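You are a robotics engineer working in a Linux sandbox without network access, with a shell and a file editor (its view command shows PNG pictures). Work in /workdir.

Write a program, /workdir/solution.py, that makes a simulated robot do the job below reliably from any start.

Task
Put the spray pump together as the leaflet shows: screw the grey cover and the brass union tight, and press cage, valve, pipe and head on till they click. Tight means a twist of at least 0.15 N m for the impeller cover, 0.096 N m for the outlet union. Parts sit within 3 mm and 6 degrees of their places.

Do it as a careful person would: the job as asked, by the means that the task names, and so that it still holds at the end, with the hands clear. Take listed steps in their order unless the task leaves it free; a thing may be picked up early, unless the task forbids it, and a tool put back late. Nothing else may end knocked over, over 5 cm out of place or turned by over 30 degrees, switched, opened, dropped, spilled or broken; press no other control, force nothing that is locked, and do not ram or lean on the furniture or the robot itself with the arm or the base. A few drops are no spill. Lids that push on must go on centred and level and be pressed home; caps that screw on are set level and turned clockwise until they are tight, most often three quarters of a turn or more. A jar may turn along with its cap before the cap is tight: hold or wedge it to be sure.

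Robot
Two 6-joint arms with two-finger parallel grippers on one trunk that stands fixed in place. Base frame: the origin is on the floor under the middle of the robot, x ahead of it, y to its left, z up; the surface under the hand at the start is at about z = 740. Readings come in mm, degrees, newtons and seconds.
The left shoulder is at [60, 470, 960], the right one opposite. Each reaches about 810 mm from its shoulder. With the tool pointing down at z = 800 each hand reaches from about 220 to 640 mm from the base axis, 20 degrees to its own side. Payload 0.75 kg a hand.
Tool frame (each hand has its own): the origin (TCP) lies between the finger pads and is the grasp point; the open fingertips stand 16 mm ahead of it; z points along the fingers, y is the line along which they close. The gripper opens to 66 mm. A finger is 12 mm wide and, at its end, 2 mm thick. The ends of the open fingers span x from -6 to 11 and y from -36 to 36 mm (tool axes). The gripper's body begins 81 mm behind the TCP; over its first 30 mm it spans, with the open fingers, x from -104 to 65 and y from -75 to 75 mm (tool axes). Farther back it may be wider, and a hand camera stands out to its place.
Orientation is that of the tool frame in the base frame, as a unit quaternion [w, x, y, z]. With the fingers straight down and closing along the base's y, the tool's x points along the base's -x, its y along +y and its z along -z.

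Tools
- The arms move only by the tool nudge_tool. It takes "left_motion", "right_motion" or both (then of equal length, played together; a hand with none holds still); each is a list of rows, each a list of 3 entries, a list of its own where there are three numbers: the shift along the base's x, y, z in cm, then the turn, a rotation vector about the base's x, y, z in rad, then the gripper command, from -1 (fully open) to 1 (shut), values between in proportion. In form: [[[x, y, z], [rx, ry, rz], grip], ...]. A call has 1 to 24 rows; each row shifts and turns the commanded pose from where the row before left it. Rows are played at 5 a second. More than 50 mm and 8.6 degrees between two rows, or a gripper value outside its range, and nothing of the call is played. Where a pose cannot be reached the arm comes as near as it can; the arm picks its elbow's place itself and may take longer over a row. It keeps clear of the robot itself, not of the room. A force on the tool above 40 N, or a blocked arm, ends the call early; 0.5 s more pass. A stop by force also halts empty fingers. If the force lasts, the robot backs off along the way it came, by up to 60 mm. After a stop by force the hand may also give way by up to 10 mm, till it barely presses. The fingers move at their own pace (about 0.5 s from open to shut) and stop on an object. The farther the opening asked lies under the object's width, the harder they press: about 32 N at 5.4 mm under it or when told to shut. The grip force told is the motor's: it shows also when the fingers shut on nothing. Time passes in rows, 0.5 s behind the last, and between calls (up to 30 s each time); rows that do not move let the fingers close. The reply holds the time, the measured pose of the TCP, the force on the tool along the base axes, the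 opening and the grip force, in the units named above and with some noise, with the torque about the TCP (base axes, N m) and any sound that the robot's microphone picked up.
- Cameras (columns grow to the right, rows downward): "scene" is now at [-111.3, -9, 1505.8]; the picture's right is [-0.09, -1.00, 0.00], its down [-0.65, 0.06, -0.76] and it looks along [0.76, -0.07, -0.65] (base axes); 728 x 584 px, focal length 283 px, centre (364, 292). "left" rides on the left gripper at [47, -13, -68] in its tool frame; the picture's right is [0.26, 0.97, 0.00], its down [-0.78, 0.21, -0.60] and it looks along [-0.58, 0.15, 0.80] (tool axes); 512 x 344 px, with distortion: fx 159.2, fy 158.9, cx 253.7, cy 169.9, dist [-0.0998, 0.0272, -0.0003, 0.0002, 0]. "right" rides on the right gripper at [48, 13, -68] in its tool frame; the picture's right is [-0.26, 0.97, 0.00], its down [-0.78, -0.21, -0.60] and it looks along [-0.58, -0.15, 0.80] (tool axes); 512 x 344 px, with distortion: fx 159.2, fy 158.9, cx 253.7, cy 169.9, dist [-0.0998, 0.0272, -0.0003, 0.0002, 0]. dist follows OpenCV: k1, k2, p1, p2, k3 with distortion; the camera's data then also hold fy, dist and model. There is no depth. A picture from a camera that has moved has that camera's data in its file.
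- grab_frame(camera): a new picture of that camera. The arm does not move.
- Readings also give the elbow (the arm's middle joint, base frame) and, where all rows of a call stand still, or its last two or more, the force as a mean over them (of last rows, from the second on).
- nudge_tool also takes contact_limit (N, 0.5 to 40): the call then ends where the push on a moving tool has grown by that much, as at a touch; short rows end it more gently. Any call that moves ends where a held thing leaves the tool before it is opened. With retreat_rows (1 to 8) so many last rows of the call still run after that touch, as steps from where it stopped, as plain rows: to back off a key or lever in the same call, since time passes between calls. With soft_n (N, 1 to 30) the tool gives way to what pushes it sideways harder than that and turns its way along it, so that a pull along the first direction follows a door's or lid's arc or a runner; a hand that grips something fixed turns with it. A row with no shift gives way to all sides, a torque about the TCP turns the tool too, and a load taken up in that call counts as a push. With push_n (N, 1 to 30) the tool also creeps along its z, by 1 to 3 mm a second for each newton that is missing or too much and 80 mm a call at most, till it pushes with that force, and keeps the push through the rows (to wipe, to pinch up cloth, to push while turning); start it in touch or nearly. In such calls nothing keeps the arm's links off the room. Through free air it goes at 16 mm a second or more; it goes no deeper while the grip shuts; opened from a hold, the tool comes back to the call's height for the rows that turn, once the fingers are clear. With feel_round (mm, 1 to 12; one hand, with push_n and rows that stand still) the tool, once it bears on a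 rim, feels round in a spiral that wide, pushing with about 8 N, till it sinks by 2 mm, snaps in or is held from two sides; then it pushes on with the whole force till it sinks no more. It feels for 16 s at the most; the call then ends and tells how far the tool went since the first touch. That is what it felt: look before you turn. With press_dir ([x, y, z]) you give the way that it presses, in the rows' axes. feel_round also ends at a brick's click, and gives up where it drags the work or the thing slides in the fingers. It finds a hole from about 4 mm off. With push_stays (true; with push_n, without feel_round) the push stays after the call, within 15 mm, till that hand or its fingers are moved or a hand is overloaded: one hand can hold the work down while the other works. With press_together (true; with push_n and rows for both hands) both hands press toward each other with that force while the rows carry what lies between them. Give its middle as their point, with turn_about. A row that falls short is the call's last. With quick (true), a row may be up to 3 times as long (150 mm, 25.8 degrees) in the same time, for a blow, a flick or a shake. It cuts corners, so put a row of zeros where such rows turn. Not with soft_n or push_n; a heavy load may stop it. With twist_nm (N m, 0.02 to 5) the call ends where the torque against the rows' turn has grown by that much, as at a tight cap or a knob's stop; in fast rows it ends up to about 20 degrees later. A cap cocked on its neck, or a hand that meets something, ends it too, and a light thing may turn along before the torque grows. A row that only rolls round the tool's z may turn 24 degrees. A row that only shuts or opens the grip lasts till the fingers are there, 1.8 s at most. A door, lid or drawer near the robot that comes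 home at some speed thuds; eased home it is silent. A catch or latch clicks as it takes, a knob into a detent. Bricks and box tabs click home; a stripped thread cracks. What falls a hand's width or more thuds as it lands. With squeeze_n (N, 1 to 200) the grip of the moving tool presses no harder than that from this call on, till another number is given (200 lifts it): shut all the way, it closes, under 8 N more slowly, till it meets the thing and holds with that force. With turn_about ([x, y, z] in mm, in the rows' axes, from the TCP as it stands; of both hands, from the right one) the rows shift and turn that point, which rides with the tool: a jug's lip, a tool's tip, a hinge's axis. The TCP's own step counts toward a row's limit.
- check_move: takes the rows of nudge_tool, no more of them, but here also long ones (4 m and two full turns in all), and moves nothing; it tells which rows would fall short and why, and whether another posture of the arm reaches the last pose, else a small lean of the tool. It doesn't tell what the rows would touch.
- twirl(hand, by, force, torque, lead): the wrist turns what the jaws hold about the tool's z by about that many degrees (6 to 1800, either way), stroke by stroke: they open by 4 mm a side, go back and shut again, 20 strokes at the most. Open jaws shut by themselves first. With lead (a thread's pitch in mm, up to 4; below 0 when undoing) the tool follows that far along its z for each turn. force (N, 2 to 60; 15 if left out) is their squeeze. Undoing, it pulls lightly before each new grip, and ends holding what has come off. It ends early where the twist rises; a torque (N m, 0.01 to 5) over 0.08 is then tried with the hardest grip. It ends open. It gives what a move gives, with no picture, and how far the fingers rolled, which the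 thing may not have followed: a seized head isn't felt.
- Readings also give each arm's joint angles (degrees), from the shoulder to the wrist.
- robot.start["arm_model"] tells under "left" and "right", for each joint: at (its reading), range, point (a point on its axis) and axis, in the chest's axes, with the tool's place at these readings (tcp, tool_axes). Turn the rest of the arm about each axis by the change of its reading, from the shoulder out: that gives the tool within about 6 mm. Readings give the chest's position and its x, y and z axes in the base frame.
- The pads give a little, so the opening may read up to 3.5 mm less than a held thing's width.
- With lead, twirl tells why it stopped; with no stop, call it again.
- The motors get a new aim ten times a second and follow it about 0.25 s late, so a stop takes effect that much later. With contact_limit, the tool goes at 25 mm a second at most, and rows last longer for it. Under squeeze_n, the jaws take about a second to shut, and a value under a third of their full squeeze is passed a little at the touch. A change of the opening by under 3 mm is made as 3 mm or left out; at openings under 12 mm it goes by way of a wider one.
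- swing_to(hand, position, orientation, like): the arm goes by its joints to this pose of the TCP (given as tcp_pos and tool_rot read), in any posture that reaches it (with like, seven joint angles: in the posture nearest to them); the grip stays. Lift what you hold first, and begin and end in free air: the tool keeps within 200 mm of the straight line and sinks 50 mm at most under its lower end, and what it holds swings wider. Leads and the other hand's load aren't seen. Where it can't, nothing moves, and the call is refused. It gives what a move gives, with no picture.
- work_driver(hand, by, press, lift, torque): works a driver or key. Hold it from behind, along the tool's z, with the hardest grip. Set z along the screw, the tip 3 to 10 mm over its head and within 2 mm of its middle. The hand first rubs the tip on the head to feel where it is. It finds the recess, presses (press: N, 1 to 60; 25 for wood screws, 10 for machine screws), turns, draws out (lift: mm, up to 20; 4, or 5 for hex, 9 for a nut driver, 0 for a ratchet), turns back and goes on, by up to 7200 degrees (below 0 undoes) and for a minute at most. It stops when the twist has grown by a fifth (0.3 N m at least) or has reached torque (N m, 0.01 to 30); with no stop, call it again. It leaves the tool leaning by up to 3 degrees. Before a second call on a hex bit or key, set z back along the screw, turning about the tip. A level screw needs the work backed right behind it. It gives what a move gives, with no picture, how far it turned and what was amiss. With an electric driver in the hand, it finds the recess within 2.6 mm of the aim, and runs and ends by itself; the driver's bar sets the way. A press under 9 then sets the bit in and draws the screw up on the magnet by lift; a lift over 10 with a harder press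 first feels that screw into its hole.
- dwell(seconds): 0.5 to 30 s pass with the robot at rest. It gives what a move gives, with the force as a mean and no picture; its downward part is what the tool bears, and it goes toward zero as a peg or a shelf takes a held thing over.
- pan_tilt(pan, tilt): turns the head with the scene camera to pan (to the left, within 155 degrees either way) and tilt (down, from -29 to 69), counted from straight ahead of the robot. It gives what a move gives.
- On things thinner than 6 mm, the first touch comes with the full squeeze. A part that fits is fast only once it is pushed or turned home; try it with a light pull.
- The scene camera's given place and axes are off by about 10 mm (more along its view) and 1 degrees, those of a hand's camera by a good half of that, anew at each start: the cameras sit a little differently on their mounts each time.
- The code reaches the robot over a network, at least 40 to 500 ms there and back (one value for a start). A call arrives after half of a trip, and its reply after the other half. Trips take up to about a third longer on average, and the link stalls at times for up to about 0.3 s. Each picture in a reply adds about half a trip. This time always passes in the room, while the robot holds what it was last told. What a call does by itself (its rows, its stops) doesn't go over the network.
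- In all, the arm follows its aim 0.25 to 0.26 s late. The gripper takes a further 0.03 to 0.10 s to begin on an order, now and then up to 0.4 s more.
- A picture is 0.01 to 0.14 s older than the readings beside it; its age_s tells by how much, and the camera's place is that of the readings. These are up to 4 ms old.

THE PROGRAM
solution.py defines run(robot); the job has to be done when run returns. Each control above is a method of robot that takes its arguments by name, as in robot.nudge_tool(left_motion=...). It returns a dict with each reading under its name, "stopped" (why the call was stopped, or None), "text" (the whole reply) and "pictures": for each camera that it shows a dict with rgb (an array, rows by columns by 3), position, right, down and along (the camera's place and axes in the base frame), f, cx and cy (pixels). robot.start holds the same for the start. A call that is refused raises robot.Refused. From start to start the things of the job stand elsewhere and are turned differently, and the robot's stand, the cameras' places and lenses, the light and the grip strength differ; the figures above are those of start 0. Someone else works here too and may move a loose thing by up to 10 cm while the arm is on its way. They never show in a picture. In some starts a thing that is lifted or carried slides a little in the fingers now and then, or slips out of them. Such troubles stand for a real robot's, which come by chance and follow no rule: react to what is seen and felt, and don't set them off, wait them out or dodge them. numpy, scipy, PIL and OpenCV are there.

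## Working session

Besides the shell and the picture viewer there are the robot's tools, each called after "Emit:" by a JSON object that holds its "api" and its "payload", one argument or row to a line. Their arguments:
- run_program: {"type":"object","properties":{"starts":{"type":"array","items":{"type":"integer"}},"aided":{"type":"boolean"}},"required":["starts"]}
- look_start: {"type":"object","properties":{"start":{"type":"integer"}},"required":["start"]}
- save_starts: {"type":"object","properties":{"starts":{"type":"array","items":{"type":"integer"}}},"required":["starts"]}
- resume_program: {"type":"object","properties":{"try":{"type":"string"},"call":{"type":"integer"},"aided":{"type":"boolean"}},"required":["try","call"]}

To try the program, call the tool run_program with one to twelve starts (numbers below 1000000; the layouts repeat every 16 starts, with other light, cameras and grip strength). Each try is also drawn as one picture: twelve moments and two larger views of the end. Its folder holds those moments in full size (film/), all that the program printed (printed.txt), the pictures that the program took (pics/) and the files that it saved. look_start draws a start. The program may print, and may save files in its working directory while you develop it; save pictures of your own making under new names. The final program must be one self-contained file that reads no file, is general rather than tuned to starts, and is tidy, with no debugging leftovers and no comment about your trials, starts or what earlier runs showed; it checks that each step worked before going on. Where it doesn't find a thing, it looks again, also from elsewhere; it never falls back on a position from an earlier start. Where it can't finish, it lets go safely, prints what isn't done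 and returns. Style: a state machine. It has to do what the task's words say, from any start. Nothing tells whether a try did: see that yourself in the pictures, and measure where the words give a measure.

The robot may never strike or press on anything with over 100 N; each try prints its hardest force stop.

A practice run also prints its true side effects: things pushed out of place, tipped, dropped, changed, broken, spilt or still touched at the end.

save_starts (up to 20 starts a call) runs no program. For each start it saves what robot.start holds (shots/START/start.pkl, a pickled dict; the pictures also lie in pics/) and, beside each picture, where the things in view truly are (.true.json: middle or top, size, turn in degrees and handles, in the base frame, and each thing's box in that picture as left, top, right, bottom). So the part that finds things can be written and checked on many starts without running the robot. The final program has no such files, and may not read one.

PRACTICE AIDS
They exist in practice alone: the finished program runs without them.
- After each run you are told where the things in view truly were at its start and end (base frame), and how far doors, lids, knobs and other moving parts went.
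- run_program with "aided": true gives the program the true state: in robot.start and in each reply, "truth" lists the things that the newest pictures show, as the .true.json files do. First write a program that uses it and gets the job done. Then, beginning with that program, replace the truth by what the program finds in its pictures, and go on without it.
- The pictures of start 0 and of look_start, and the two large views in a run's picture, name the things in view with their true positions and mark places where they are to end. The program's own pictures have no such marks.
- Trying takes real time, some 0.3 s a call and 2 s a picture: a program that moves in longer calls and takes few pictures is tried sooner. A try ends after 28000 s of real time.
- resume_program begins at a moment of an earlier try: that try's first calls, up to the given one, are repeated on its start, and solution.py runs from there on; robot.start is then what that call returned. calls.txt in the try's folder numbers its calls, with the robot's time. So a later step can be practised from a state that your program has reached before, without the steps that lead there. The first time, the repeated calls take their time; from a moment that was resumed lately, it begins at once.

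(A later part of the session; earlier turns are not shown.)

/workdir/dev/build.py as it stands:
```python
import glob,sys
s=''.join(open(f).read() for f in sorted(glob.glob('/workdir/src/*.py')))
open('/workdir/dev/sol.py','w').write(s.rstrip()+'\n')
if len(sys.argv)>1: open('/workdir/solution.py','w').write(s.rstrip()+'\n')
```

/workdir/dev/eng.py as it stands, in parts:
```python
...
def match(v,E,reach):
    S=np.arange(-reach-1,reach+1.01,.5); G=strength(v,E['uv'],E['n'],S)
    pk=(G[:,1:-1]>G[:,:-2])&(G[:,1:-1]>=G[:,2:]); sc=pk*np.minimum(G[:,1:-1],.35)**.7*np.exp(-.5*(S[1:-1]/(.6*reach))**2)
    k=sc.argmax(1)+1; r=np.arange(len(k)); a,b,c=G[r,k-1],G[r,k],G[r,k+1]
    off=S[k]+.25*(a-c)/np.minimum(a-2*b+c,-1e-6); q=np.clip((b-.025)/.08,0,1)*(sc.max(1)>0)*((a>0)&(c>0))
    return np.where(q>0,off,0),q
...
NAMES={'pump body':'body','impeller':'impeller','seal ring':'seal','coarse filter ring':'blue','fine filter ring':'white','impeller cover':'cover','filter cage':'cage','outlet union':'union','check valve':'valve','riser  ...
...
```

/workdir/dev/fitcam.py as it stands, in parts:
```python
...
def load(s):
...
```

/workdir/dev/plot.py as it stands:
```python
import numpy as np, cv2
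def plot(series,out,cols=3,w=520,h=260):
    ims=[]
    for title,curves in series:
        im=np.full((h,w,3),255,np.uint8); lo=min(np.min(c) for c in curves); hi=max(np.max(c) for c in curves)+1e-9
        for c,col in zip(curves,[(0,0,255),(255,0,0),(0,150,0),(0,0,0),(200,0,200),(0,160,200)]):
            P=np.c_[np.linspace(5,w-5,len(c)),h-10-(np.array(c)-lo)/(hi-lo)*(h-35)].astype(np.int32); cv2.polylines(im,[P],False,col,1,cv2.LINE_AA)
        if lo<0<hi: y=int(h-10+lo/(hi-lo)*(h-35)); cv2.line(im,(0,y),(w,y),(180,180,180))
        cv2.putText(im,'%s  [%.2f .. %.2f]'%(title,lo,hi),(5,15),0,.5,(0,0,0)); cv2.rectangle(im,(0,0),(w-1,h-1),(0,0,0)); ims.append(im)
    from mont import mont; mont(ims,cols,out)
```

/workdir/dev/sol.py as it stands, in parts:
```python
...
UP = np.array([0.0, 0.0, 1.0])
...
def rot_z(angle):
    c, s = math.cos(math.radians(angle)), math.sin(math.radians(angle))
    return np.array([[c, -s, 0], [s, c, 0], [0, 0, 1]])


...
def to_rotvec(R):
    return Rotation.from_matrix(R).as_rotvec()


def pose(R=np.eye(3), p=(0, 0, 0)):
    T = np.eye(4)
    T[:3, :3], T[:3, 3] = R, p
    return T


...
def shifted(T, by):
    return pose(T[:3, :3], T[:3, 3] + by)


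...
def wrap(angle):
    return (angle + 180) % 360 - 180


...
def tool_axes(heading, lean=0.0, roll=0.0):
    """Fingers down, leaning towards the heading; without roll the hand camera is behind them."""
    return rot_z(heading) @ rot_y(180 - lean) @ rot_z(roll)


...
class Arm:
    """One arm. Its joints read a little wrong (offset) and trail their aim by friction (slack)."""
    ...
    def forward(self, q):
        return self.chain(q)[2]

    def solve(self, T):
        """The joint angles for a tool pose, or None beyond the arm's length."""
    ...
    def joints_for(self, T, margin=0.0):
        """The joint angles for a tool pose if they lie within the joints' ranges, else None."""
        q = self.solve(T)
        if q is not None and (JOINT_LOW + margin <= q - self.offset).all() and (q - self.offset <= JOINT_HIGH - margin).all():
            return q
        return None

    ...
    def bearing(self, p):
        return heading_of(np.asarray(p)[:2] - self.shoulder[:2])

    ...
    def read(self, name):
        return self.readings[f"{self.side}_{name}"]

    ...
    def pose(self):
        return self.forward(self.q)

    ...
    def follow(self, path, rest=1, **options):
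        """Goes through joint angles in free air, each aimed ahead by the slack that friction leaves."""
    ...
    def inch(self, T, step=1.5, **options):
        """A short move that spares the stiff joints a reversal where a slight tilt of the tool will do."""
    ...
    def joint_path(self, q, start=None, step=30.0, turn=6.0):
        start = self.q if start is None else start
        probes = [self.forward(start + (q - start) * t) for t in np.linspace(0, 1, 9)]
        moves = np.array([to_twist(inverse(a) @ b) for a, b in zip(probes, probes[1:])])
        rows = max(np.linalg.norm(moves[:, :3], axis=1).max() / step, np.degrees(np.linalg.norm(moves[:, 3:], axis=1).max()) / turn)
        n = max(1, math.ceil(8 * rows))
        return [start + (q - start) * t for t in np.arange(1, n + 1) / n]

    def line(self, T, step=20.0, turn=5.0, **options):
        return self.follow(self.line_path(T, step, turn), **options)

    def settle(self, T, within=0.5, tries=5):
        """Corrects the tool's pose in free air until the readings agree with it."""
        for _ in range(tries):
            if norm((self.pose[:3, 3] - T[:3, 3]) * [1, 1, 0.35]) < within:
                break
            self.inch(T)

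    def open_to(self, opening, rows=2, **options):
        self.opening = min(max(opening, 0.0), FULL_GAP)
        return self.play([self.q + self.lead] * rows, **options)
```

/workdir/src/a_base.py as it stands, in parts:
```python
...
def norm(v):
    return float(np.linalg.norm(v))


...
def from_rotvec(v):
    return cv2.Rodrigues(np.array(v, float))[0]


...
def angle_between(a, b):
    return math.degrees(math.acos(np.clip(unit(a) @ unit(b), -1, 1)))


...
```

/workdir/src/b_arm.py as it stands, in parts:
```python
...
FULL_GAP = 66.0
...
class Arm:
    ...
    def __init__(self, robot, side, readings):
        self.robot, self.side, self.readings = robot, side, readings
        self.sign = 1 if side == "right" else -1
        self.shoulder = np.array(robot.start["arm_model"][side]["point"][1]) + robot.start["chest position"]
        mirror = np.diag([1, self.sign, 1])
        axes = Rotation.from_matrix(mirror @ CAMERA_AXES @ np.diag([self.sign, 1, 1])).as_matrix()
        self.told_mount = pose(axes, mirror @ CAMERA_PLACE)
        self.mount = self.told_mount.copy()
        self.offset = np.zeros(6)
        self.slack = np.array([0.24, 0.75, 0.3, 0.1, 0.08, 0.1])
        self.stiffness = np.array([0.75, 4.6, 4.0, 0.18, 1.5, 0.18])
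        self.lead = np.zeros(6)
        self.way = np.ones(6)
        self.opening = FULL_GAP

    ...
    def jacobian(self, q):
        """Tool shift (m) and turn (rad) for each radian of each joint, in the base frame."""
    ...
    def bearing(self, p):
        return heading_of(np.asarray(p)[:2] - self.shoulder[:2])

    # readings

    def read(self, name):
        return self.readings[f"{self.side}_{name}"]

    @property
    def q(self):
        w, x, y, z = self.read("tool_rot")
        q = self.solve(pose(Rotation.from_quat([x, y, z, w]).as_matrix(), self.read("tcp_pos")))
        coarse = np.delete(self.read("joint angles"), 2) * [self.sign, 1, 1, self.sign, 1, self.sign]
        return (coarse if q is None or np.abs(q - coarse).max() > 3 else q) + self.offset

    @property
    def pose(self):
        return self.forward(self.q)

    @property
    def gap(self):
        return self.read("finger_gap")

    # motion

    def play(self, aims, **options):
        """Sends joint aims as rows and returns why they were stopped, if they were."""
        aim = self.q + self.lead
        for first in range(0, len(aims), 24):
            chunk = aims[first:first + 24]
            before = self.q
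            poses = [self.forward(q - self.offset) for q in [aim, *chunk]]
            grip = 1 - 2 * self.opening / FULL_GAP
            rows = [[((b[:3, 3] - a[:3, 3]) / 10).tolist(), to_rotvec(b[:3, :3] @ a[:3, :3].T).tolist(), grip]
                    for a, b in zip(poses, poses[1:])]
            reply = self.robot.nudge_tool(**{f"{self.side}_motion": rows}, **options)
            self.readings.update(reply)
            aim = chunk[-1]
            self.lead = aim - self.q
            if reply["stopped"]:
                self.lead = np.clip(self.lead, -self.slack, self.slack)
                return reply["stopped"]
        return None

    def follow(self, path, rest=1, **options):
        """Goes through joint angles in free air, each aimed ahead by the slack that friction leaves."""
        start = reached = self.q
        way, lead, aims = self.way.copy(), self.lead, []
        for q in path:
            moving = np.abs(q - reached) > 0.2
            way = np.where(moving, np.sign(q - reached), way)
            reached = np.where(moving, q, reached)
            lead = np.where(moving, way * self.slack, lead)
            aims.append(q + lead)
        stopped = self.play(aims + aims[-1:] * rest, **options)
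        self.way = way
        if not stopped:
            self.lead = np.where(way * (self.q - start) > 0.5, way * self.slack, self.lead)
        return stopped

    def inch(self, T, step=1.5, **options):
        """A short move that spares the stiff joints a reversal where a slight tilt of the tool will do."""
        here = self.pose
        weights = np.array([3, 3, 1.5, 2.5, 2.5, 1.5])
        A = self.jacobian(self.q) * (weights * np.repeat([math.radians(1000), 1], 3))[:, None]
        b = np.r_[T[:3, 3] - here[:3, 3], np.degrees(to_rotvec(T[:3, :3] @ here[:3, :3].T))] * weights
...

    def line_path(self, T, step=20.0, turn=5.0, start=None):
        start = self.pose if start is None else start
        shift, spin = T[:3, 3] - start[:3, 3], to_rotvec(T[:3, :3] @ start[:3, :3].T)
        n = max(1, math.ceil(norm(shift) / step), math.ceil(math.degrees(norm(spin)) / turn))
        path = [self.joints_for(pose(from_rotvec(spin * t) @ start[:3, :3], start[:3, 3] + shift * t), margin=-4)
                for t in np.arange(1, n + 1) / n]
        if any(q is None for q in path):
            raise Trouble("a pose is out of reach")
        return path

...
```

Emit:
{"api": "run_program", "payload": {
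  "starts": [3],
  "aided": true
}}

```text
start 3: the program ran to its end; ended at 131 s after 97 calls; force stops 0; side effects: none; picture: runs/012_start3/film.png
truly, at the start (base frame, mm): pump body middle [593.0, -45.0, 771.0], turned 16.0 degrees; impeller middle [481.0, 110.0, 774.0], turned -2.0 degrees; seal ring middle [517.0, 186.0, 763.0], turned -90.0 degrees; coarse filter ring middle [592.0, 68.0, 756.0], turned -97.0 degrees; fine filter ring middle [579.0, 202.0, 755.0], turned 101.0 degrees; impeller cover middle [517.0, 269.0, 769.0], turned -90.0 degrees; filter cage middle [596.0, 285.0, 765.0], turned -59.0 degrees; outlet union middle [547.0, -190.0, 762.0], turned 162.0 degrees; check valve middle [498.0, -337.0, 753.0], turned 158.0 degrees; riser pipe middle [597.0, -211.0, 783.0], turned -90.0 degrees; spray head middle [557.0, -314.0, 764.0], turned 59.0 degrees; folded yellow t-shirt middle [570.0, 776.0, 750.0], turned -91.0 degrees; riser board middle [559.0, -249.0, 750.0], turned -90.0 degrees
truly, at the end (base frame, mm): pump body middle [593.0, -45.0, 771.0], turned 16.0 degrees; impeller middle [481.0, 110.0, 774.0], turned -2.0 degrees; seal ring middle [517.0, 186.0, 763.0], turned -90.0 degrees; coarse filter ring middle [592.0, 68.0, 756.0], turned -97.0 degrees; fine filter ring middle [579.0, 202.0, 755.0], turned 101.0 degrees; impeller cover middle [517.0, 269.0, 769.0], turned -90.0 degrees; filter cage middle [596.0, 285.0, 765.0], turned -59.0 degrees; outlet union middle [547.0, -190.0, 762.0], turned 162.0 degrees; check valve middle [498.0, -337.0, 753.0], turned 158.0 degrees; riser pipe middle [597.0, -211.0, 783.0], turned -90.0 degrees; riser board middle [559.0, -249.0, 750.0], turned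 -90.0 degrees; filter board middle [559.0, 186.0, 752.0], turned -90.0 degrees; folded yellow t-shirt middle [570.0, 776.0, 750.0], turned -91.0 degrees; pump leaflet middle [816.0, 47.0, 873.0], turned -96.0 degrees
[-0.7  0.1  0.8] [-0.5 -0.3 -0.8] [-0.2 -0.3 -2.9] [-1.7 -2.6 -3. ] | [-0.3 -0.2  0.6] [1.4 1.5 0.5] [ 0.2  0.5 -0.4] [0.8 0.4 0.6] 0.2
[ 1.6 -1.7 -2.4] [-0.2 -2.  -2.7] [ 0.5 -1.7 -0.1] [ 1.3 -0.1  0.6] | [-0.   1.1  0. ] [ 1.  -0.4 -1.2] [ 1.  -1.2 -1.2] [ 0.7 -0.4  0.2] 0.3
[-2.4 -1.4  0.1] [-2.6 -1.7 -2.1] [ 0.  -0.5 -1.2] [-0.4 -0.7 -0.3] | [1.1 0.2 0. ] [-1.1 -0.   0.7] [-1.  -0.3 -0.2] [ 1.  -0.4  0.1] 0.5
[-0.6 -0.4 -0.1] [-1.  -0.6 -2.8] [-0.2 -1.3 -2.6] [1.2 0.8 1.7] | [0.2 0.4 0.2] [1.8 2.4 3.2] [ 0.3 -0.5 -1.4] [ 0.  -0.8 -0.4] 0.2
[ 1.7 -0.9  1.9] [ 1.1 -2.2 -1.4] [-0.1 -2.2 -0.8] [-0.8  1.7 -0.2] | [-0.2  0.3 -0. ] [1.7 2.1 1.6] [-0.4 -0.6 -0.1] [-0.3 -0.6  0.4] 0.3
[ 0.8 -0.   3.7] [-1.3 -2.6 -4.4] [-1.3 -2.3 -1.3] [-1.6 -0.1 -1.2] | [ 0.3 -0.1  0.8] [0.8 1.2 0.9] [-0.7  1.6  0.4] [-0.8 -0.2  0.3] 0.3
[ 0.6 -0.4  3.2] [-0.2 -0.5 -2.1] [-0.7 -1.3 -1.8] [ 0.3 -0.  -1.3] | [-0.2 -0.6 -0.1] [-0.1 -0.8 -0.5] [-1.  -0.7 -2. ] [ 0.3 -0.2 -0.1] 0.4
[0.9 0.3 1.1] [ 0.1 -0.9 -0.6] [ 0.2 -0.5 -0.8] [ 0.3 -0.5 -1. ] | [-0.8 -0.5 -0.4] [ 0.1 -0.   2.4] [ 0.3  0.9 -0.3] [-0.8 -0.6 -0.4] 0.6
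```

```bash
cd /workdir && cat > solution.py <<'E'
import sys,pickle; sys.path.insert(0,'/workdir/dev')
from sol import *
def run(robot):
    rd=dict(robot.start); a=Arm(robot,'right',rd); rng=np.random.default_rng(0); rec=[]
    cmd=[a.q]
    def send(path):
        P=[a.forward(q) for q in [cmd[0],*path]]; cmd[0]=path[-1]
        rd.update(robot.nudge_tool(right_motion=[[((v[:3,3]-u[:3,3])/10).tolist(),to_rotvec(v[:3,:3]@u[:3,:3].T).tolist(),-1] for u,v in zip(P,P[1:])]))
        rec.append((rd['time'],cmd[0].copy(),a.q,np.delete(rd['right_joint angles'],2),len(path)))
    q=a.solve(pose(tool_axes(50),[360,-60,850])); send([cmd[0]+(q-cmd[0])*t for t in np.arange(1,25)/24])
    for j in range(6):
        e=np.eye(6)[j]; send([cmd[0]-e*2]*3)
        for k in range(5): send([cmd[0]])
        for k in range(6): send([cmd[0]-e*.1])
        send([cmd[0]+e*[.5,1.4,.6,.2,.2,.2][j]])
        for k in range(3): send([cmd[0]])
        for k in range(10): send([cmd[0]+e*.1])
        for k in range(4): send([cmd[0]])
    pickle.dump(rec,open('rec.pkl','wb'))
E
cat > dev/t.py <<'E'
import pickle,numpy as np,sys,glob; sys.path.insert(0,'/workdir/dev')
from plot import plot
R=pickle.load(open(sorted(glob.glob('runs/*/rec.pkl'))[-1],'rb')); C=np.array([r[1] for r in R]); Q=np.array([r[2] for r in R]); A=np.array([r[3] for r in R])
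plot([(f'j{j}',[C[:,j],Q[:,j],A[:,j]]) for j in range(6)],'pics/m.png',2,950,380)
E
```

```text
(no output)
```

Emit:
{"api": "run_program", "payload": {
  "starts": [3],
  "aided": true
}}

```text
start 3: the program ran to its end; ended at 148 s after 181 calls; force stops 0; side effects: none; picture: runs/013_start3/film.png
truly, at the start (base frame, mm): pump body middle [593.0, -45.0, 771.0], turned 16.0 degrees; impeller middle [481.0, 110.0, 774.0], turned -2.0 degrees; seal ring middle [517.0, 186.0, 763.0], turned -90.0 degrees; coarse filter ring middle [592.0, 68.0, 756.0], turned -97.0 degrees; fine filter ring middle [579.0, 202.0, 755.0], turned 101.0 degrees; impeller cover middle [517.0, 269.0, 769.0], turned -90.0 degrees; filter cage middle [596.0, 285.0, 765.0], turned -59.0 degrees; outlet union middle [547.0, -190.0, 762.0], turned 162.0 degrees; check valve middle [498.0, -337.0, 753.0], turned 158.0 degrees; riser pipe middle [597.0, -211.0, 783.0], turned -90.0 degrees; spray head middle [557.0, -314.0, 764.0], turned 59.0 degrees; folded yellow t-shirt middle [570.0, 776.0, 750.0], turned -91.0 degrees; riser board middle [559.0, -249.0, 750.0], turned -90.0 degrees
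truly, at the end (base frame, mm): pump body middle [593.0, -45.0, 771.0], turned 16.0 degrees; impeller middle [481.0, 110.0, 774.0], turned -2.0 degrees; seal ring middle [517.0, 186.0, 763.0], turned -90.0 degrees; coarse filter ring middle [592.0, 68.0, 756.0], turned -97.0 degrees; fine filter ring middle [579.0, 202.0, 755.0], turned 101.0 degrees; impeller cover middle [517.0, 269.0, 769.0], turned -90.0 degrees; filter cage middle [596.0, 285.0, 765.0], turned -59.0 degrees; outlet union middle [547.0, -190.0, 762.0], turned 162.0 degrees; check valve middle [498.0, -337.0, 753.0], turned 158.0 degrees; riser pipe middle [597.0, -211.0, 783.0], turned -90.0 degrees; spray head middle [557.0, -314.0, 764.0], turned 59.0 degrees; riser board middle [559.0, -249.0, 750.0], turned -90.0 degrees; filter board middle [559.0, 186.0, 752.0], turned -90.0 degrees; folded yellow t-shirt middle [570.0, 776.0, 750.0], turned -91.0 degrees; pump leaflet middle [816.0, 47.0, 873.0], turned -96.0 degrees
```

```bash
cd /workdir && python3 dev/t.py
```

```text
(no output)
```

View /workdir/pics/m.png

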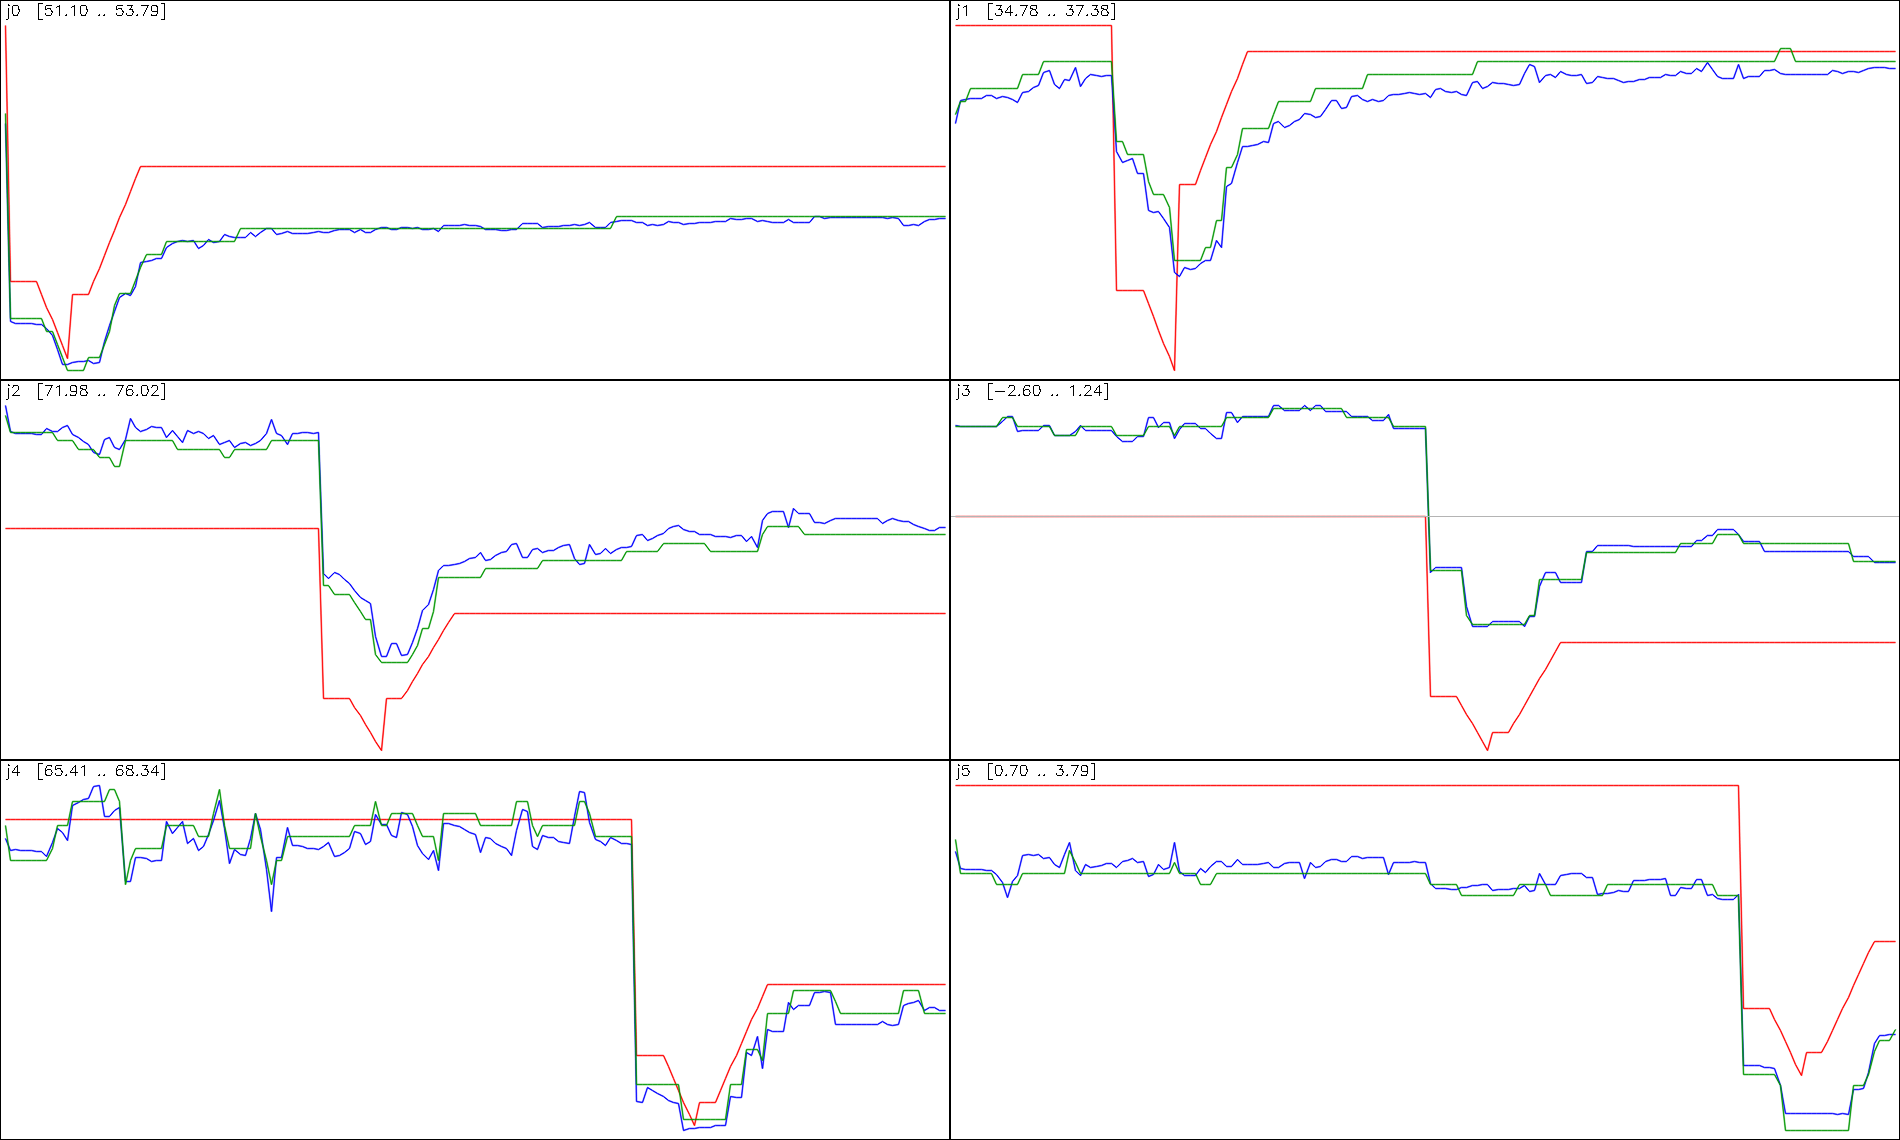

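```bash
cd /workdir
cat > dev/exp.py <<'E'
import sys,pickle,os,re; sys.path.insert(0,'/workdir/dev')
from sol import *
from eng import NAMES
np.set_printoptions(precision=1,suppress=True,linewidth=200)
class X:
    def __init__(s,robot):
        s.robot=robot; s.rd=dict(robot.start); st=int(re.search(r'start(\d+)',os.getcwd()).group(1)); cal=pickle.load(open('/workdir/dev/cal.pkl','rb'))
        if 'arm_model' not in robot.start:
            robot.start.update({k:v for k,v in pickle.load(open(f'/workdir/shots/{st}/start.pkl','rb')).items() if k=='arm_model'})
        if 'right_tcp_pos' not in s.rd: s.rd.update(robot.dwell(seconds=.5))
        s.R,s.L=[Arm(robot,h,s.rd) for h in ('right','left')]
        for a in (s.R,s.L):
            a.offset,a.mount=cal[st,a.side]; a.opening=0 if a.read('grip_force')>3 else a.gap
        s.tr={}; s.look()
    def look(s,cam='scene'):
        r=s.robot.grab_frame(camera=cam)
        for t in r.get('truth',[]):
            if t['name'] in NAMES: s.tr[NAMES[t['name']]]=t
    def show(s,a,*names):
        s.look(a.side)
        for n in names: t=s.tr[n]; print('   ',n,t['centre'],'yaw',t['yaw'],'tilt',t['tilt'],t['foot_top_z'])
    def c(s,n): return np.array(s.tr[n]['centre'])
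    def body(s,x,z): t=s.tr['body']; return np.r_[t['centre'][:2],740+z]+rot_z(t['yaw'])[:,0]*x
    def tip(s,a,p,lean=0,head=None,roll=0,depth=0):
        "tool pose whose pad point (3,0,16-depth) is at p"
        R=tool_axes(a.bearing(p) if head is None else head,lean,roll); return pose(R,np.array(p)-R@[3,0,16-depth])
    def over(s,a,T,z=900):
        P=a.pose
        if P[2,3]<z-10: a.line(shifted(P,[0,0,z-P[2,3]]),step=15)
        U=shifted(T,[0,0,max(0,z-T[2,3])]); q=a.joints_for(U); assert q is not None,('reach',a.solve(U))
        a.follow(a.joint_path(q))
    def down(s,a,T,z=900):
        s.over(a,T,z); a.line(shifted(T,[0,0,12]),step=12); a.settle(shifted(T,[0,0,12]),1,2); a.line(T,step=4); a.settle(T,.8,3)
    def st(s,a,tag,T=None):
        print(tag,'tcp',a.pose[:3,3],'' if T is None else a.pose[:3,3]-T[:3,3],'F',np.array(a.read('wrist_force')),'Mz',a.read('moment')[2],'gap',a.gap,a.read('grip_force'),s.extra(),flush=True)
    def extra(s):
        return ' | '.join(l for l in s.rd['text'].split('\n') if not re.match(r'(left|right)[_ ]|time|chest|head pan|truth',l) or 'mean' in l)
    def park(s,a):
        P=a.pose; a.line(shifted(P,[0,0,max(0,930-P[2,3])]),step=15); a.follow(a.joint_path(a.solve(pose(tool_axes(a.sign*15),[400,-a.sign*380,950]))))
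    def raw(s,a,rows,**kw):
        g=1-2*a.opening/66; s.rd.update(s.robot.nudge_tool(**{a.side+'_motion':[[list(np.array(r[0])/10),list(np.radians(r[1])),g] for r in rows]},**kw)); a.lead=np.zeros(6)
E
cat > solution.py <<'E'
import sys; sys.path.insert(0,'/workdir/dev')
from exp import *
def run(robot):
    x=X(robot); R,L=x.R,x.L
    x.park(L); x.park(R); x.look()
    T=x.tip(R,x.body(-21.7,57),30,depth=3); x.down(R,T); x.st(R,'at neck',T); x.show(R,'body')
    R.open_to(0); x.st(R,'shut'); x.show(R,'body')
    R.line(shifted(T,[0,0,40]),step=8); x.rd.update(robot.dwell(seconds=1)); x.st(R,'lifted',shifted(T,[0,0,40])); x.show(R,'body')
    h=R.bearing(T[:3,3]); U=x.tip(R,[370,10,797],30,head=h-15,depth=3); R.line(shifted(U,[0,0,40])); x.show(R,'body'); R.line(shifted(U,[0,0,-1]),step=5); x.st(R,'down',U); R.open_to(66); x.show(R,'body')
    d=wrap(-90-x.tr['body']['yaw'])
    T=x.tip(R,x.body(-21.7,57),0,roll=d/2,depth=3); x.down(R,T,850); R.open_to(0); x.st(R,'shut',T)
    U=x.tip(R,[370,15,797],0,roll=-d/2,depth=3); R.line(shifted(T,[0,0,20]),step=8); R.line(shifted(U,[0,0,20]),turn=8); x.show(R,'body'); R.line(shifted(U,[0,0,-1]),step=5); R.open_to(66); x.park(R); x.show(R,'body')
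    T=x.tip(L,x.c('impeller')+[0,0,16],0,depth=3); L.open_to(30); x.down(L,T); x.st(L,'at imp',T); x.show(L,'impeller'); L.open_to(0); x.st(L,'shut',T); x.show(L,'impeller')
    U=x.tip(L,x.body(-21.7,62+41+4),0,depth=3); x.down(L,U); x.st(L,'over',U); x.show(L,'impeller','body')
    for k in range(1,12):
        W=shifted(U,[0,0,-4*k]); s=L.line(W,step=2); x.st(L,'in',W)
        if s or L.pose[2,3]-W[2,3]>4: break
    x.show(L,'impeller','body'); L.open_to(18); x.show(L,'impeller','body'); x.over(L,U); x.show(L,'impeller','body')
E
python3 dev/build.py
```

```text
(no output)
```

Emit:
{"api": "run_program", "payload": {
  "starts": [3],
  "aided": true
}}

```text
start 3: the program ran to its end; ended at 95 s after 69 calls; force stops 0; side effects: none; picture: runs/014_start3/film.png
truly, at the start (base frame, mm): pump body middle [593.0, -45.0, 771.0], turned 16.0 degrees; impeller middle [481.0, 110.0, 774.0], turned -2.0 degrees; seal ring middle [517.0, 186.0, 763.0], turned -90.0 degrees; coarse filter ring middle [592.0, 68.0, 756.0], turned -97.0 degrees; fine filter ring middle [579.0, 202.0, 755.0], turned 101.0 degrees; impeller cover middle [517.0, 269.0, 769.0], turned -90.0 degrees; filter cage middle [596.0, 285.0, 765.0], turned -59.0 degrees; outlet union middle [547.0, -190.0, 762.0], turned 162.0 degrees; check valve middle [498.0, -337.0, 753.0], turned 158.0 degrees; riser pipe middle [597.0, -211.0, 783.0], turned -90.0 degrees; spray head middle [557.0, -314.0, 764.0], turned 59.0 degrees; folded yellow t-shirt middle [570.0, 776.0, 750.0], turned -91.0 degrees; riser board middle [559.0, -249.0, 750.0], turned -90.0 degrees
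truly, at the end (base frame, mm): pump body middle [380.0, -12.0, 771.0], turned -90.0 degrees; impeller middle [379.0, 9.0, 803.0], turned -19.0 degrees; seal ring middle [517.0, 186.0, 763.0], turned -90.0 degrees; coarse filter ring middle [592.0, 68.0, 756.0], turned -97.0 degrees; fine filter ring middle [579.0, 202.0, 755.0], turned 101.0 degrees; impeller cover middle [517.0, 269.0, 769.0], turned -90.0 degrees; filter cage middle [596.0, 285.0, 765.0], turned -59.0 degrees; outlet union middle [547.0, -190.0, 762.0], turned 162.0 degrees; check valve middle [498.0, -337.0, 753.0], turned 158.0 degrees; riser pipe middle [597.0, -211.0, 783.0], turned -90.0 degrees; spray head middle [557.0, -314.0, 764.0], turned 59.0 degrees; filter board middle [559.0, 186.0, 752.0], turned -90.0 degrees; riser board middle [559.0, -249.0, 750.0], turned -90.0 degrees; pump leaflet middle [816.0, 47.0, 873.0], turned -96.0 degrees
at neck tcp [568.9 -53.6 809.5] [-0.2 -0.2 -0.2] F [-4.7 -4.6  1.5] Mz 0.01 gap 66.0 0.0 
    body [593.0, -45.0, 771.0] yaw 16.0 tilt 0 [740.0, 803.0]
shut tcp [570.7 -54.5 810. ]  F [-5.  -3.6  0.9] Mz 0.01 gap 39.3 32.8 left_mean force: [0.01, 0.21, 0.73] | right_mean force: [-4.27, -3.07, 0.76]
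    body [592.0, -47.0, 772.0] yaw 18.0 tilt 1 [740.0, 804.0]
lifted tcp [566.6 -57.6 832.5] [ -2.5  -4.1 -17.3] F [-0.1  0.5 -6.5] Mz 0.0 gap 39.3 33.5 left_mean force: [0.04, -0.02, 0.89] | right_mean force: [0.2, 0.43, -6.6]
    body [588.0, -51.0, 794.0] yaw 18.0 tilt 1 [761.0, 827.0]
    body [394.0, 9.0, 825.0] yaw 4.0 tilt 3 [790.0, 860.0]
down tcp [366.6  -1.1 810.9] [ 0.1 -9.4  1.2] F [-0.9  0.2 -0.4] Mz -0.05 gap 39.3 32.9 
    body [390.0, -1.0, 771.0] yaw 2.0 tilt 0 [740.0, 803.0]
shut tcp [367.5   1.4 810.8] [-0.2  0.3  0.8] F [-0.2  0.2  3.3] Mz 0.03 gap 38.9 33.2 left_mean force: [-0.17, 0.41, 0.24] | right_mean force: [-1.13, -1.3, 2.62]
    body [373.0, -8.0, 795.0] yaw -89.0 tilt 4 [759.0, 831.0]
    body [380.0, -12.0, 771.0] yaw -90.0 tilt 0 [740.0, 803.0]
at imp tcp [483.6 108.5 802.6] [ 0.3  0.5 -0.4] F [-6.9  5.7  0.6] Mz 0.02 gap 29.9 0.0 
    impeller [480.0, 113.0, 775.0] yaw -3.0 tilt 8 [747.0, 802.0]
shut tcp [484.5 107.6 803.1] [ 1.3 -0.4  0.1] F [-0.6 -0.3  2.7] Mz 0.01 gap 7.5 33.6 left_mean force: [-1.67, 1.69, 2.74] | right_mean force: [1.88, 0.61, -0.13]
    impeller [481.0, 110.0, 774.0] yaw -7.0 tilt 2 [749.0, 800.0]
over tcp [381.9   8.8 861.1] [0.2 1.6 1.1] F [-0.4  1.1  0.2] Mz 0.03 gap 7.5 32.6 
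    impeller [379.0, 10.0, 833.0] yaw -22.0 tilt 2 [807.0, 858.0]
    body [380.0, -12.0, 771.0] yaw -90.0 tilt 0 [740.0, 803.0]
in tcp [382.5   7.6 858.7] [0.8 0.4 2.7] F [-0.5  0.9  1.1] Mz -0.02 gap 7.5 33.5 
in tcp [384.2   4.2 856.5] [ 2.5 -3.1  4.5] F [ 1.4 -1.6  1.3] Mz -0.01 gap 7.5 33.0 
    impeller [381.0, 5.0, 828.0] yaw -22.0 tilt 0 [803.0, 853.0]
    body [380.0, -12.0, 771.0] yaw -90.0 tilt 0 [740.0, 803.0]
    impeller [379.0, 9.0, 803.0] yaw -19.0 tilt 22 [772.0, 834.0]
    body [380.0, -12.0, 771.0] yaw -90.0 tilt 0 [740.0, 803.0]
    impeller [379.0, 9.0, 803.0] yaw -19.0 tilt 22 [772.0, 834.0]
    body [380.0, -12.0, 771.0] yaw -90.0 tilt 0 [740.0, 803.0]
```

```bash
cd /workdir && cat > solution.py <<'E'
import sys; sys.path.insert(0,'/workdir/dev')
from exp import *
np.set_printoptions(precision=2)
def run(robot):
    x=X(robot); R,L=x.R,x.L; a=L; a.offset*=0; cmd=[a.pose]; orig=robot.nudge_tool; log=[]
    class W:
        start=robot.start
        def nudge_tool(s,**kw):
            rows=[]
            for r in kw.get('left_motion',[]): cmd[0]=pose(from_rotvec(r[1])@cmd[0][:3,:3],cmd[0][:3,3]+np.array(r[0])*10); rows.append(a.solve(cmd[0]))
            r=orig(**kw); x.rd.update(r); log.append((r['time'],rows,a.q)); return r
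    a.robot=W(); rng=np.random.default_rng(1)
    def pr(tag,T): print(tag,a.pose[:3,3]-T[:3,3],'q',a.q[[0,1,2,4]],'true lead',(a.solve(cmd[0])-a.q)[[0,1,2,4]],'belief',a.lead[[0,1,2,4]])
    for k in range(3):
        U=x.tip(L,[380,10,847]+rng.normal(size=3)*5,0,depth=3); x.over(a,U); T=shifted(U,[0,0,12]); a.line(T,step=12); pr('line',T); a.settle(T,1,2); pr('settle',T); a.line(U,step=4); pr('line',U)
        for i in range(2): a.inch(U); pr('inch',U)
        for k in range(1,6): V=shifted(U,[0,0,-4*k]); a.line(V,step=2); pr('in  ',V)
    pickle.dump(log,open('rec.pkl','wb'))
E
```

```text
(no output)
```

Emit:
{"api": "run_program", "payload": {
  "starts": [3],
  "aided": true
}}

```text
start 3: the program ran to its end; ended at 58 s after 40 calls; force stops 0; side effects: none; picture: runs/015_start3/film.png
truly, at the start (base frame, mm): pump body middle [593.0, -45.0, 771.0], turned 16.0 degrees; impeller middle [481.0, 110.0, 774.0], turned -2.0 degrees; seal ring middle [517.0, 186.0, 763.0], turned -90.0 degrees; coarse filter ring middle [592.0, 68.0, 756.0], turned -97.0 degrees; fine filter ring middle [579.0, 202.0, 755.0], turned 101.0 degrees; impeller cover middle [517.0, 269.0, 769.0], turned -90.0 degrees; filter cage middle [596.0, 285.0, 765.0], turned -59.0 degrees; outlet union middle [547.0, -190.0, 762.0], turned 162.0 degrees; check valve middle [498.0, -337.0, 753.0], turned 158.0 degrees; riser pipe middle [597.0, -211.0, 783.0], turned -90.0 degrees; spray head middle [557.0, -314.0, 764.0], turned 59.0 degrees; folded yellow t-shirt middle [570.0, 776.0, 750.0], turned -91.0 degrees; riser board middle [559.0, -249.0, 750.0], turned -90.0 degrees
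truly, at the end (base frame, mm): pump body middle [593.0, -45.0, 771.0], turned 16.0 degrees; impeller middle [481.0, 110.0, 774.0], turned -2.0 degrees; seal ring middle [517.0, 186.0, 763.0], turned -90.0 degrees; impeller cover middle [517.0, 269.0, 769.0], turned -90.0 degrees; filter cage middle [596.0, 285.0, 765.0], turned -59.0 degrees; outlet union middle [547.0, -190.0, 762.0], turned 162.0 degrees; check valve middle [498.0, -337.0, 753.0], turned 158.0 degrees; riser pipe middle [597.0, -211.0, 783.0], turned -90.0 degrees; spray head middle [557.0, -314.0, 764.0], turned 59.0 degrees; filter board middle [559.0, 186.0, 752.0], turned -90.0 degrees; riser board middle [559.0, -249.0, 750.0], turned -90.0 degrees; pump leaflet middle [816.0, 47.0, 873.0], turned -96.0 degrees
1.21 1.74 1.77] q [-55.33  46.15  53.19  80.25] true lead [-0.26  0.64 -1.08  0.81] belief [-0.56  1.43  0.3  -0.08]
settle [ 0.11  0.24 -2.43] q [-55.42  46.51  53.33  79.74] true lead [ 0.44  0.38 -1.2   0.68] belief [ 0.14  1.18  0.16 -0.2 ]
line [0.01 0.94 6.17] q [-55.37  46.85  53.36  79.74] true lead [ 0.35  0.48 -1.    0.12] belief [ 0.05  1.33  0.27 -0.71]
inch [ 0.81 -0.36  0.47] q [-55.36  47.41  53.41  78.97] true lead [ 0.33  0.46 -0.87  0.28] belief [ 0.04  1.36  0.3  -0.51]
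inch [-1.09  1.14 -1.43] q [-55.33  47.36  53.88  79.06] true lead [ 0.31  0.51 -1.28  0.9 ] belief [ 0.02  1.41 -0.1   0.09]
in   [0.51 0.24 1.37] q [-55.35  47.39  54.05  78.35] true lead [ 0.2   0.13 -1.53  0.9 ] belief [-0.09  1.   -0.3  -0.08]
in   [0.31 0.84 5.37] q [-55.33  47.47  53.9   78.68] true lead [ 0.07  0.26 -1.19  0.14] belief [-0.22  1.15  0.   -0.82]
in   [1.31 1.74 5.97] q [-55.36  47.48  54.55  77.88] true lead [-0.03  0.42 -0.8   0.33] belief [-0.33  1.37  0.3  -0.08]
in   [ 0.91 -0.46  5.07] q [-55.34  47.7   55.08  76.59] true lead [-0.15  0.41 -0.96  0.5 ] belief [-0.45  1.39  0.3  -0.08]
in   [ 1.11 -0.46  5.97] q [-55.36  47.74  55.63  75.81] true lead [-0.25  0.6  -1.38  0.9 ] belief [-0.55  1.61  0.3  -0.08]
line [2.47 0.56 1.08] q [-55.01  47.74  50.44  81.47] true lead [-0.17  0.48 -0.75  0.4 ] belief [-0.46  0.75  0.3  -0.08]
settle [-1.43  0.86 -2.42] q [-55.31  47.95  50.71  81.75] true lead [-0.26  0.4  -1.75  0.79] belief [-0.55  0.65 -0.66  0.29]
line [-1.23 -0.54  0.18] q [-55.4   48.4   51.68  79.98] true lead [-0.08  0.44 -0.64  0.29] belief [-0.38  0.78  0.3  -0.08]
inch [-0.13  0.36 -2.32] q [-55.38  48.3   52.35  79.2 ] true lead [-0.1   0.55 -1.3   0.96] belief [-0.4   0.89 -0.37  0.61]
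inch [-1.43  2.36 -2.92] q [-55.41  48.47  52.15  80.06] true lead [-0.08  0.43 -1.65  0.66] belief [-0.37  0.76 -0.69  0.3 ]
in   [-0.53 -2.54 -0.02] q [-55.41  48.74  51.85  79.  ] true lead [ 0.1   0.34 -1.46  0.6 ] belief [-0.2   0.66 -0.5  -0.08]
in   [-1.73 -0.24 -0.42] q [-55.41  48.81  52.57  78.77] true lead [ 0.27  0.33 -0.74  0.54] belief [-0.02  0.71  0.3  -0.11]
in   [-1.93  0.16  0.38] q [-55.4   49.12  52.61  78.68] true lead [ 0.44  0.32 -0.56  0.04] belief [ 0.15  0.71  0.44 -0.6 ]
in   [-1.13  0.56  0.18] q [-55.31  49.4   52.89  78.12] true lead [ 0.52  0.25 -0.47  0.02] belief [ 0.23  0.67  0.49 -0.08]
in   [ 0.67  0.06 -1.22] q [-55.17  49.49  53.78  76.48] true lead [ 0.46  0.31 -1.    0.56] belief [ 0.17  0.74  0.3  -0.08]
```

```bash
cd /workdir && cat > solution.py <<'E'
import sys; sys.path.insert(0,'/workdir/dev')
from exp import *
np.set_printoptions(precision=2)
def run(robot):
    x=X(robot); A=[x.R,x.L]; rd=x.rd; rng=np.random.default_rng(0)
    for a in A: a.offset=a.offset*0
    cmd=[a.q for a in A]
    def send(paths):
        kw={}
        for i,a in enumerate(A):
            P=[a.forward(q) for q in [cmd[i],*paths[i]]]; cmd[i]=paths[i][-1]
            kw[a.side+'_motion']=[[((v[:3,3]-u[:3,3])/10).tolist(),to_rotvec(v[:3,:3]@u[:3,:3].T).tolist(),-1] for u,v in zip(P,P[1:])]
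        rd.update(robot.nudge_tool(**kw))
    base=[a.solve(T) for a,T in zip(A,[pose(tool_axes(50),[370,-120,830]),pose(tool_axes(-40),[450,150,830])])]
    send([[cmd[i]+(base[i]-cmd[i])*t for t in np.arange(1,25)/24] for i in (0,1)])
    S=np.array([.35,1,.5,.25,.25,.25])
    pats={'none':[0,0,0],'1x6':[1,-1]*3+[0],'1.5x6':[1.5,-1.5]*3+[0],'2x6':[2,-2]*3+[0],'2dec':[2,-2,1.7,-1.7,1.4,-1.4,1.1,-1.1,.8,-.8,0],'1.5dec':[1.5,-1.5,1.3,-1.2,1.1,-1,.9,-.8,0],'3dec':[3,-2.6,2.2,-1.8,1.4,-1,0],'2short':[2,-1.6,1.2,0],'slow':[1.5,1.5,-1.3,-1.3,1.1,1.1,-.9,-.9,0]}
    for n,p in pats.items():
        E=[[],[]]; C=[[],[]]
        for k in range(12):
            t=[b+rng.normal(size=6)*.5 for b in base]; send([[u+S*v for v in p] for u in t])
            for i,a in enumerate(A): E[i].append(t[i]-a.q); C[i].append(a.forward(t[i])[:3,3]-a.pose[:3,3])
        print(n.ljust(7),*[str(np.std(E[i],0))+str(np.std(C[i],0)) for i in (0,1)],np.mean(E[0],0)[:3])
E
```

```text
(no output)
```

Emit:
{"api": "run_program", "payload": {
  "starts": [3],
  "aided": true
}}

```text
start 3: the program crashed; ended at 68 s after 39 calls; force stops 0; side effects: none; picture: runs/016_start3/film.png
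truly, at the start (base frame, mm): pump body middle [593.0, -45.0, 771.0], turned 16.0 degrees; impeller middle [481.0, 110.0, 774.0], turned -2.0 degrees; seal ring middle [517.0, 186.0, 763.0], turned -90.0 degrees; coarse filter ring middle [592.0, 68.0, 756.0], turned -97.0 degrees; fine filter ring middle [579.0, 202.0, 755.0], turned 101.0 degrees; impeller cover middle [517.0, 269.0, 769.0], turned -90.0 degrees; filter cage middle [596.0, 285.0, 765.0], turned -59.0 degrees; outlet union middle [547.0, -190.0, 762.0], turned 162.0 degrees; check valve middle [498.0, -337.0, 753.0], turned 158.0 degrees; riser pipe middle [597.0, -211.0, 783.0], turned -90.0 degrees; spray head middle [557.0, -314.0, 764.0], turned 59.0 degrees; folded yellow t-shirt middle [570.0, 776.0, 750.0], turned -91.0 degrees; riser board middle [559.0, -249.0, 750.0], turned -90.0 degrees
truly, at the end (base frame, mm): pump body middle [593.0, -45.0, 771.0], turned 16.0 degrees; impeller middle [481.0, 110.0, 774.0], turned -2.0 degrees; seal ring middle [517.0, 186.0, 763.0], turned -90.0 degrees; coarse filter ring middle [592.0, 68.0, 756.0], turned -97.0 degrees; fine filter ring middle [579.0, 202.0, 755.0], turned 101.0 degrees; impeller cover middle [517.0, 269.0, 769.0], turned -90.0 degrees; filter cage middle [596.0, 285.0, 765.0], turned -59.0 degrees; check valve middle [498.0, -337.0, 753.0], turned 158.0 degrees; spray head middle [557.0, -314.0, 764.0], turned 59.0 degrees; filter board middle [559.0, 186.0, 752.0], turned -90.0 degrees; riser board middle [559.0, -249.0, 750.0], turned -90.0 degrees; pump leaflet middle [816.0, 47.0, 873.0], turned -96.0 degrees
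none    [0.33 0.35 0.37 0.26 0.13 0.26][2.34 1.72 2.8 ] [0.27 0.48 0.21 0.15 0.22 0.26][1.72 2.2  4.15] [ 0.4   0.45 -0.77]
1x6     [0.13 0.13 0.24 0.11 0.1  0.14][1.67 0.94 1.57] [0.15 0.32 0.19 0.08 0.18 0.15][0.84 1.15 2.57] [ 0.49  0.03 -0.91]
1.5x6   [0.08 0.1  0.21 0.11 0.2  0.1 ][0.98 0.78 1.06] [0.11 0.17 0.29 0.12 0.2  0.13][1.11 1.14 0.99] [ 0.45  0.15 -0.85]
Traceback (most recent call last):
  File "solution.py", line 21, in run
    t=[b+rng.normal(size=6)*.5 for b in base]; send([[u+S*v for v in p] for u in t])
                                               ~~~~^^^^^^^^^^^^^^^^^^^^^^^^^^^^^^^^^
  File "solution.py", line 13, in send
    rd.update(robot.nudge_tool(**kw))
              ~~~~~~~~~~~~~~~~^^^^^^
Refused: row 2 steps farther than a row can; nothing moved
```

```bash
cd /workdir && python3 - <<'E'
s=open('src/b_arm.py').read()
a=s.index("    def play("); b=s.index("    def line_path(")
s=s[:a]+'''    def play(self, aims, **options):
        """Sends joint aims as rows and returns why they were stopped, if they were."""
        for first in range(0, len(aims), 24):
            chunk = aims[first:first + 24]
            poses = [self.forward(q - self.offset) for q in [self.aim + self.offset, *chunk]]
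            grip = 1 - 2 * self.opening / FULL_GAP
            rows = [[((b[:3, 3] - a[:3, 3]) / 10).tolist(), to_rotvec(b[:3, :3] @ a[:3, :3].T).tolist(), grip]
                    for a, b in zip(poses, poses[1:])]
            reply = self.robot.nudge_tool(**{f"{self.side}_motion": rows}, **options)
            self.readings.update(reply)
            self.aim = chunk[-1] - self.offset
            if reply["stopped"]:
                self.lead = np.zeros(6)
                return reply["stopped"]
        return None

    def follow(self, path, rest=1, **options):
        """Goes through joint angles in free air, each aimed ahead by the slack that friction leaves."""
        reached, lead = self.q, self.lead
        way, travel, aims = np.zeros(6), np.zeros(6), []
        for q in path:
            step = np.where(np.abs(q - reached) > 0.15, q - reached, 0)
            travel = np.where(step * way < 0, 0, travel) + np.abs(step)
            way = np.where(step != 0, np.sign(step), way)
            reached = reached + step
            lead = np.where(step != 0, way * self.slack, lead)
            aims.append(q + lead)
        stopped = self.play(aims + aims[-1:] * rest, **options)
        if not stopped:
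            self.lead = np.where(travel > 1, way * self.slack, np.clip(self.lead, -self.slack - 0.3, self.slack + 0.3))
        return stopped

    def inch(self, T, step=2.0, **options):
        """A short move. The big joints stick and slip, so they rest where a slight tilt of the tool will do."""
        start, here = self.q, self.pose
        weights = np.array([3, 3, 0.8, 1.6, 1.6, 1.6])
        A = self.jacobian(start) * (weights * np.repeat([math.radians(1000), 1], 3))[:, None]
        b = np.r_[T[:3, 3] - here[:3, 3], np.degrees(to_rotvec(T[:3, :3] @ here[:3, :3].T))] * weights
        options_by_cost = []
        for big in ([], [0], [1], [2], [0, 1], [0, 2], [1, 2], [0, 1, 2]):
            change, used = np.zeros(6), big + [3, 4, 5]
            change[used] = np.linalg.solve(A[:, used].T @ A[:, used] + 0.2 * np.eye(len(used)), A[:, used].T @ b)
            reversals = change[:3] * self.lead[:3] < 0
            cost = norm(A @ change - b) ** 2 + sum((1.5, 1, 4)[j] + (0.5, 5, 1)[j] * reversals[j] for j in big)
            options_by_cost.append((cost, change))
        change = min(options_by_cost, key=lambda option: option[0])[1]
        way = np.sign(change) * (np.abs(change) > 0.03)
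        lead = np.where(way == 0, np.clip(self.lead, -self.rest, self.rest),
                        way * np.clip(way * self.lead, 0.8 * self.slack, self.slack + 0.4))
        rows = max(1, math.ceil(norm(T[:3, 3] - here[:3, 3]) / step))
        stopped = self.play([start + lead + change * min(1, (k + 1) / rows) for k in range(rows + 1)], **options)
        if not stopped:
            slid = way * (self.q - start) > 0.2
            self.lead = np.where(slid, (self.lead + way * self.slack) / 2, self.lead)
        return stopped

'''+s[b:]
s=s.replace("        self.lead = np.zeros(6)\n        self.way = np.ones(6)\n","        self.rest = self.slack * [0.2, 0.6, 0.1, 1, 1, 1]\n        self.aim = self.q\n")
s=s.replace('''    @property
    def gap(self):''','''    @property
    def lead(self):
        return self.aim + self.offset - self.q

    @lead.setter
    def lead(self, lead):
        self.aim = self.q - self.offset + lead

    @property
    def gap(self):''')
open('src/b_arm.py','w').write(s)
E
python3 dev/build.py; cat > solution.py <<'E'
import sys; sys.path.insert(0,'/workdir/dev')
from exp import *
def run(robot):
    x=X(robot); a=x.L; x.park(x.R); rng=np.random.default_rng(1)
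    for k in range(8):
        U=x.tip(a,[380,10,847]+rng.normal(size=3)*9,0,depth=3); o=[]
        a.line(shifted(a.pose,[0,0,30])); x.over(a,U); T=shifted(U,[0,0,8]); a.line(T,step=10); o.append(a.pose[:3,3]-T[:3,3])
        for i in range(3): a.inch(T); o.append(a.pose[:3,3]-T[:3,3])
        o.append('|')
        for i in (1,2,3,4): W=shifted(T,[0,0,-4*i]); a.inch(W); o.append(a.pose[:3,3]-W[:3,3])
        print(*o,round(angle_between(a.pose[:3,2],-UP),1))
E
```

```text
(no output)
```

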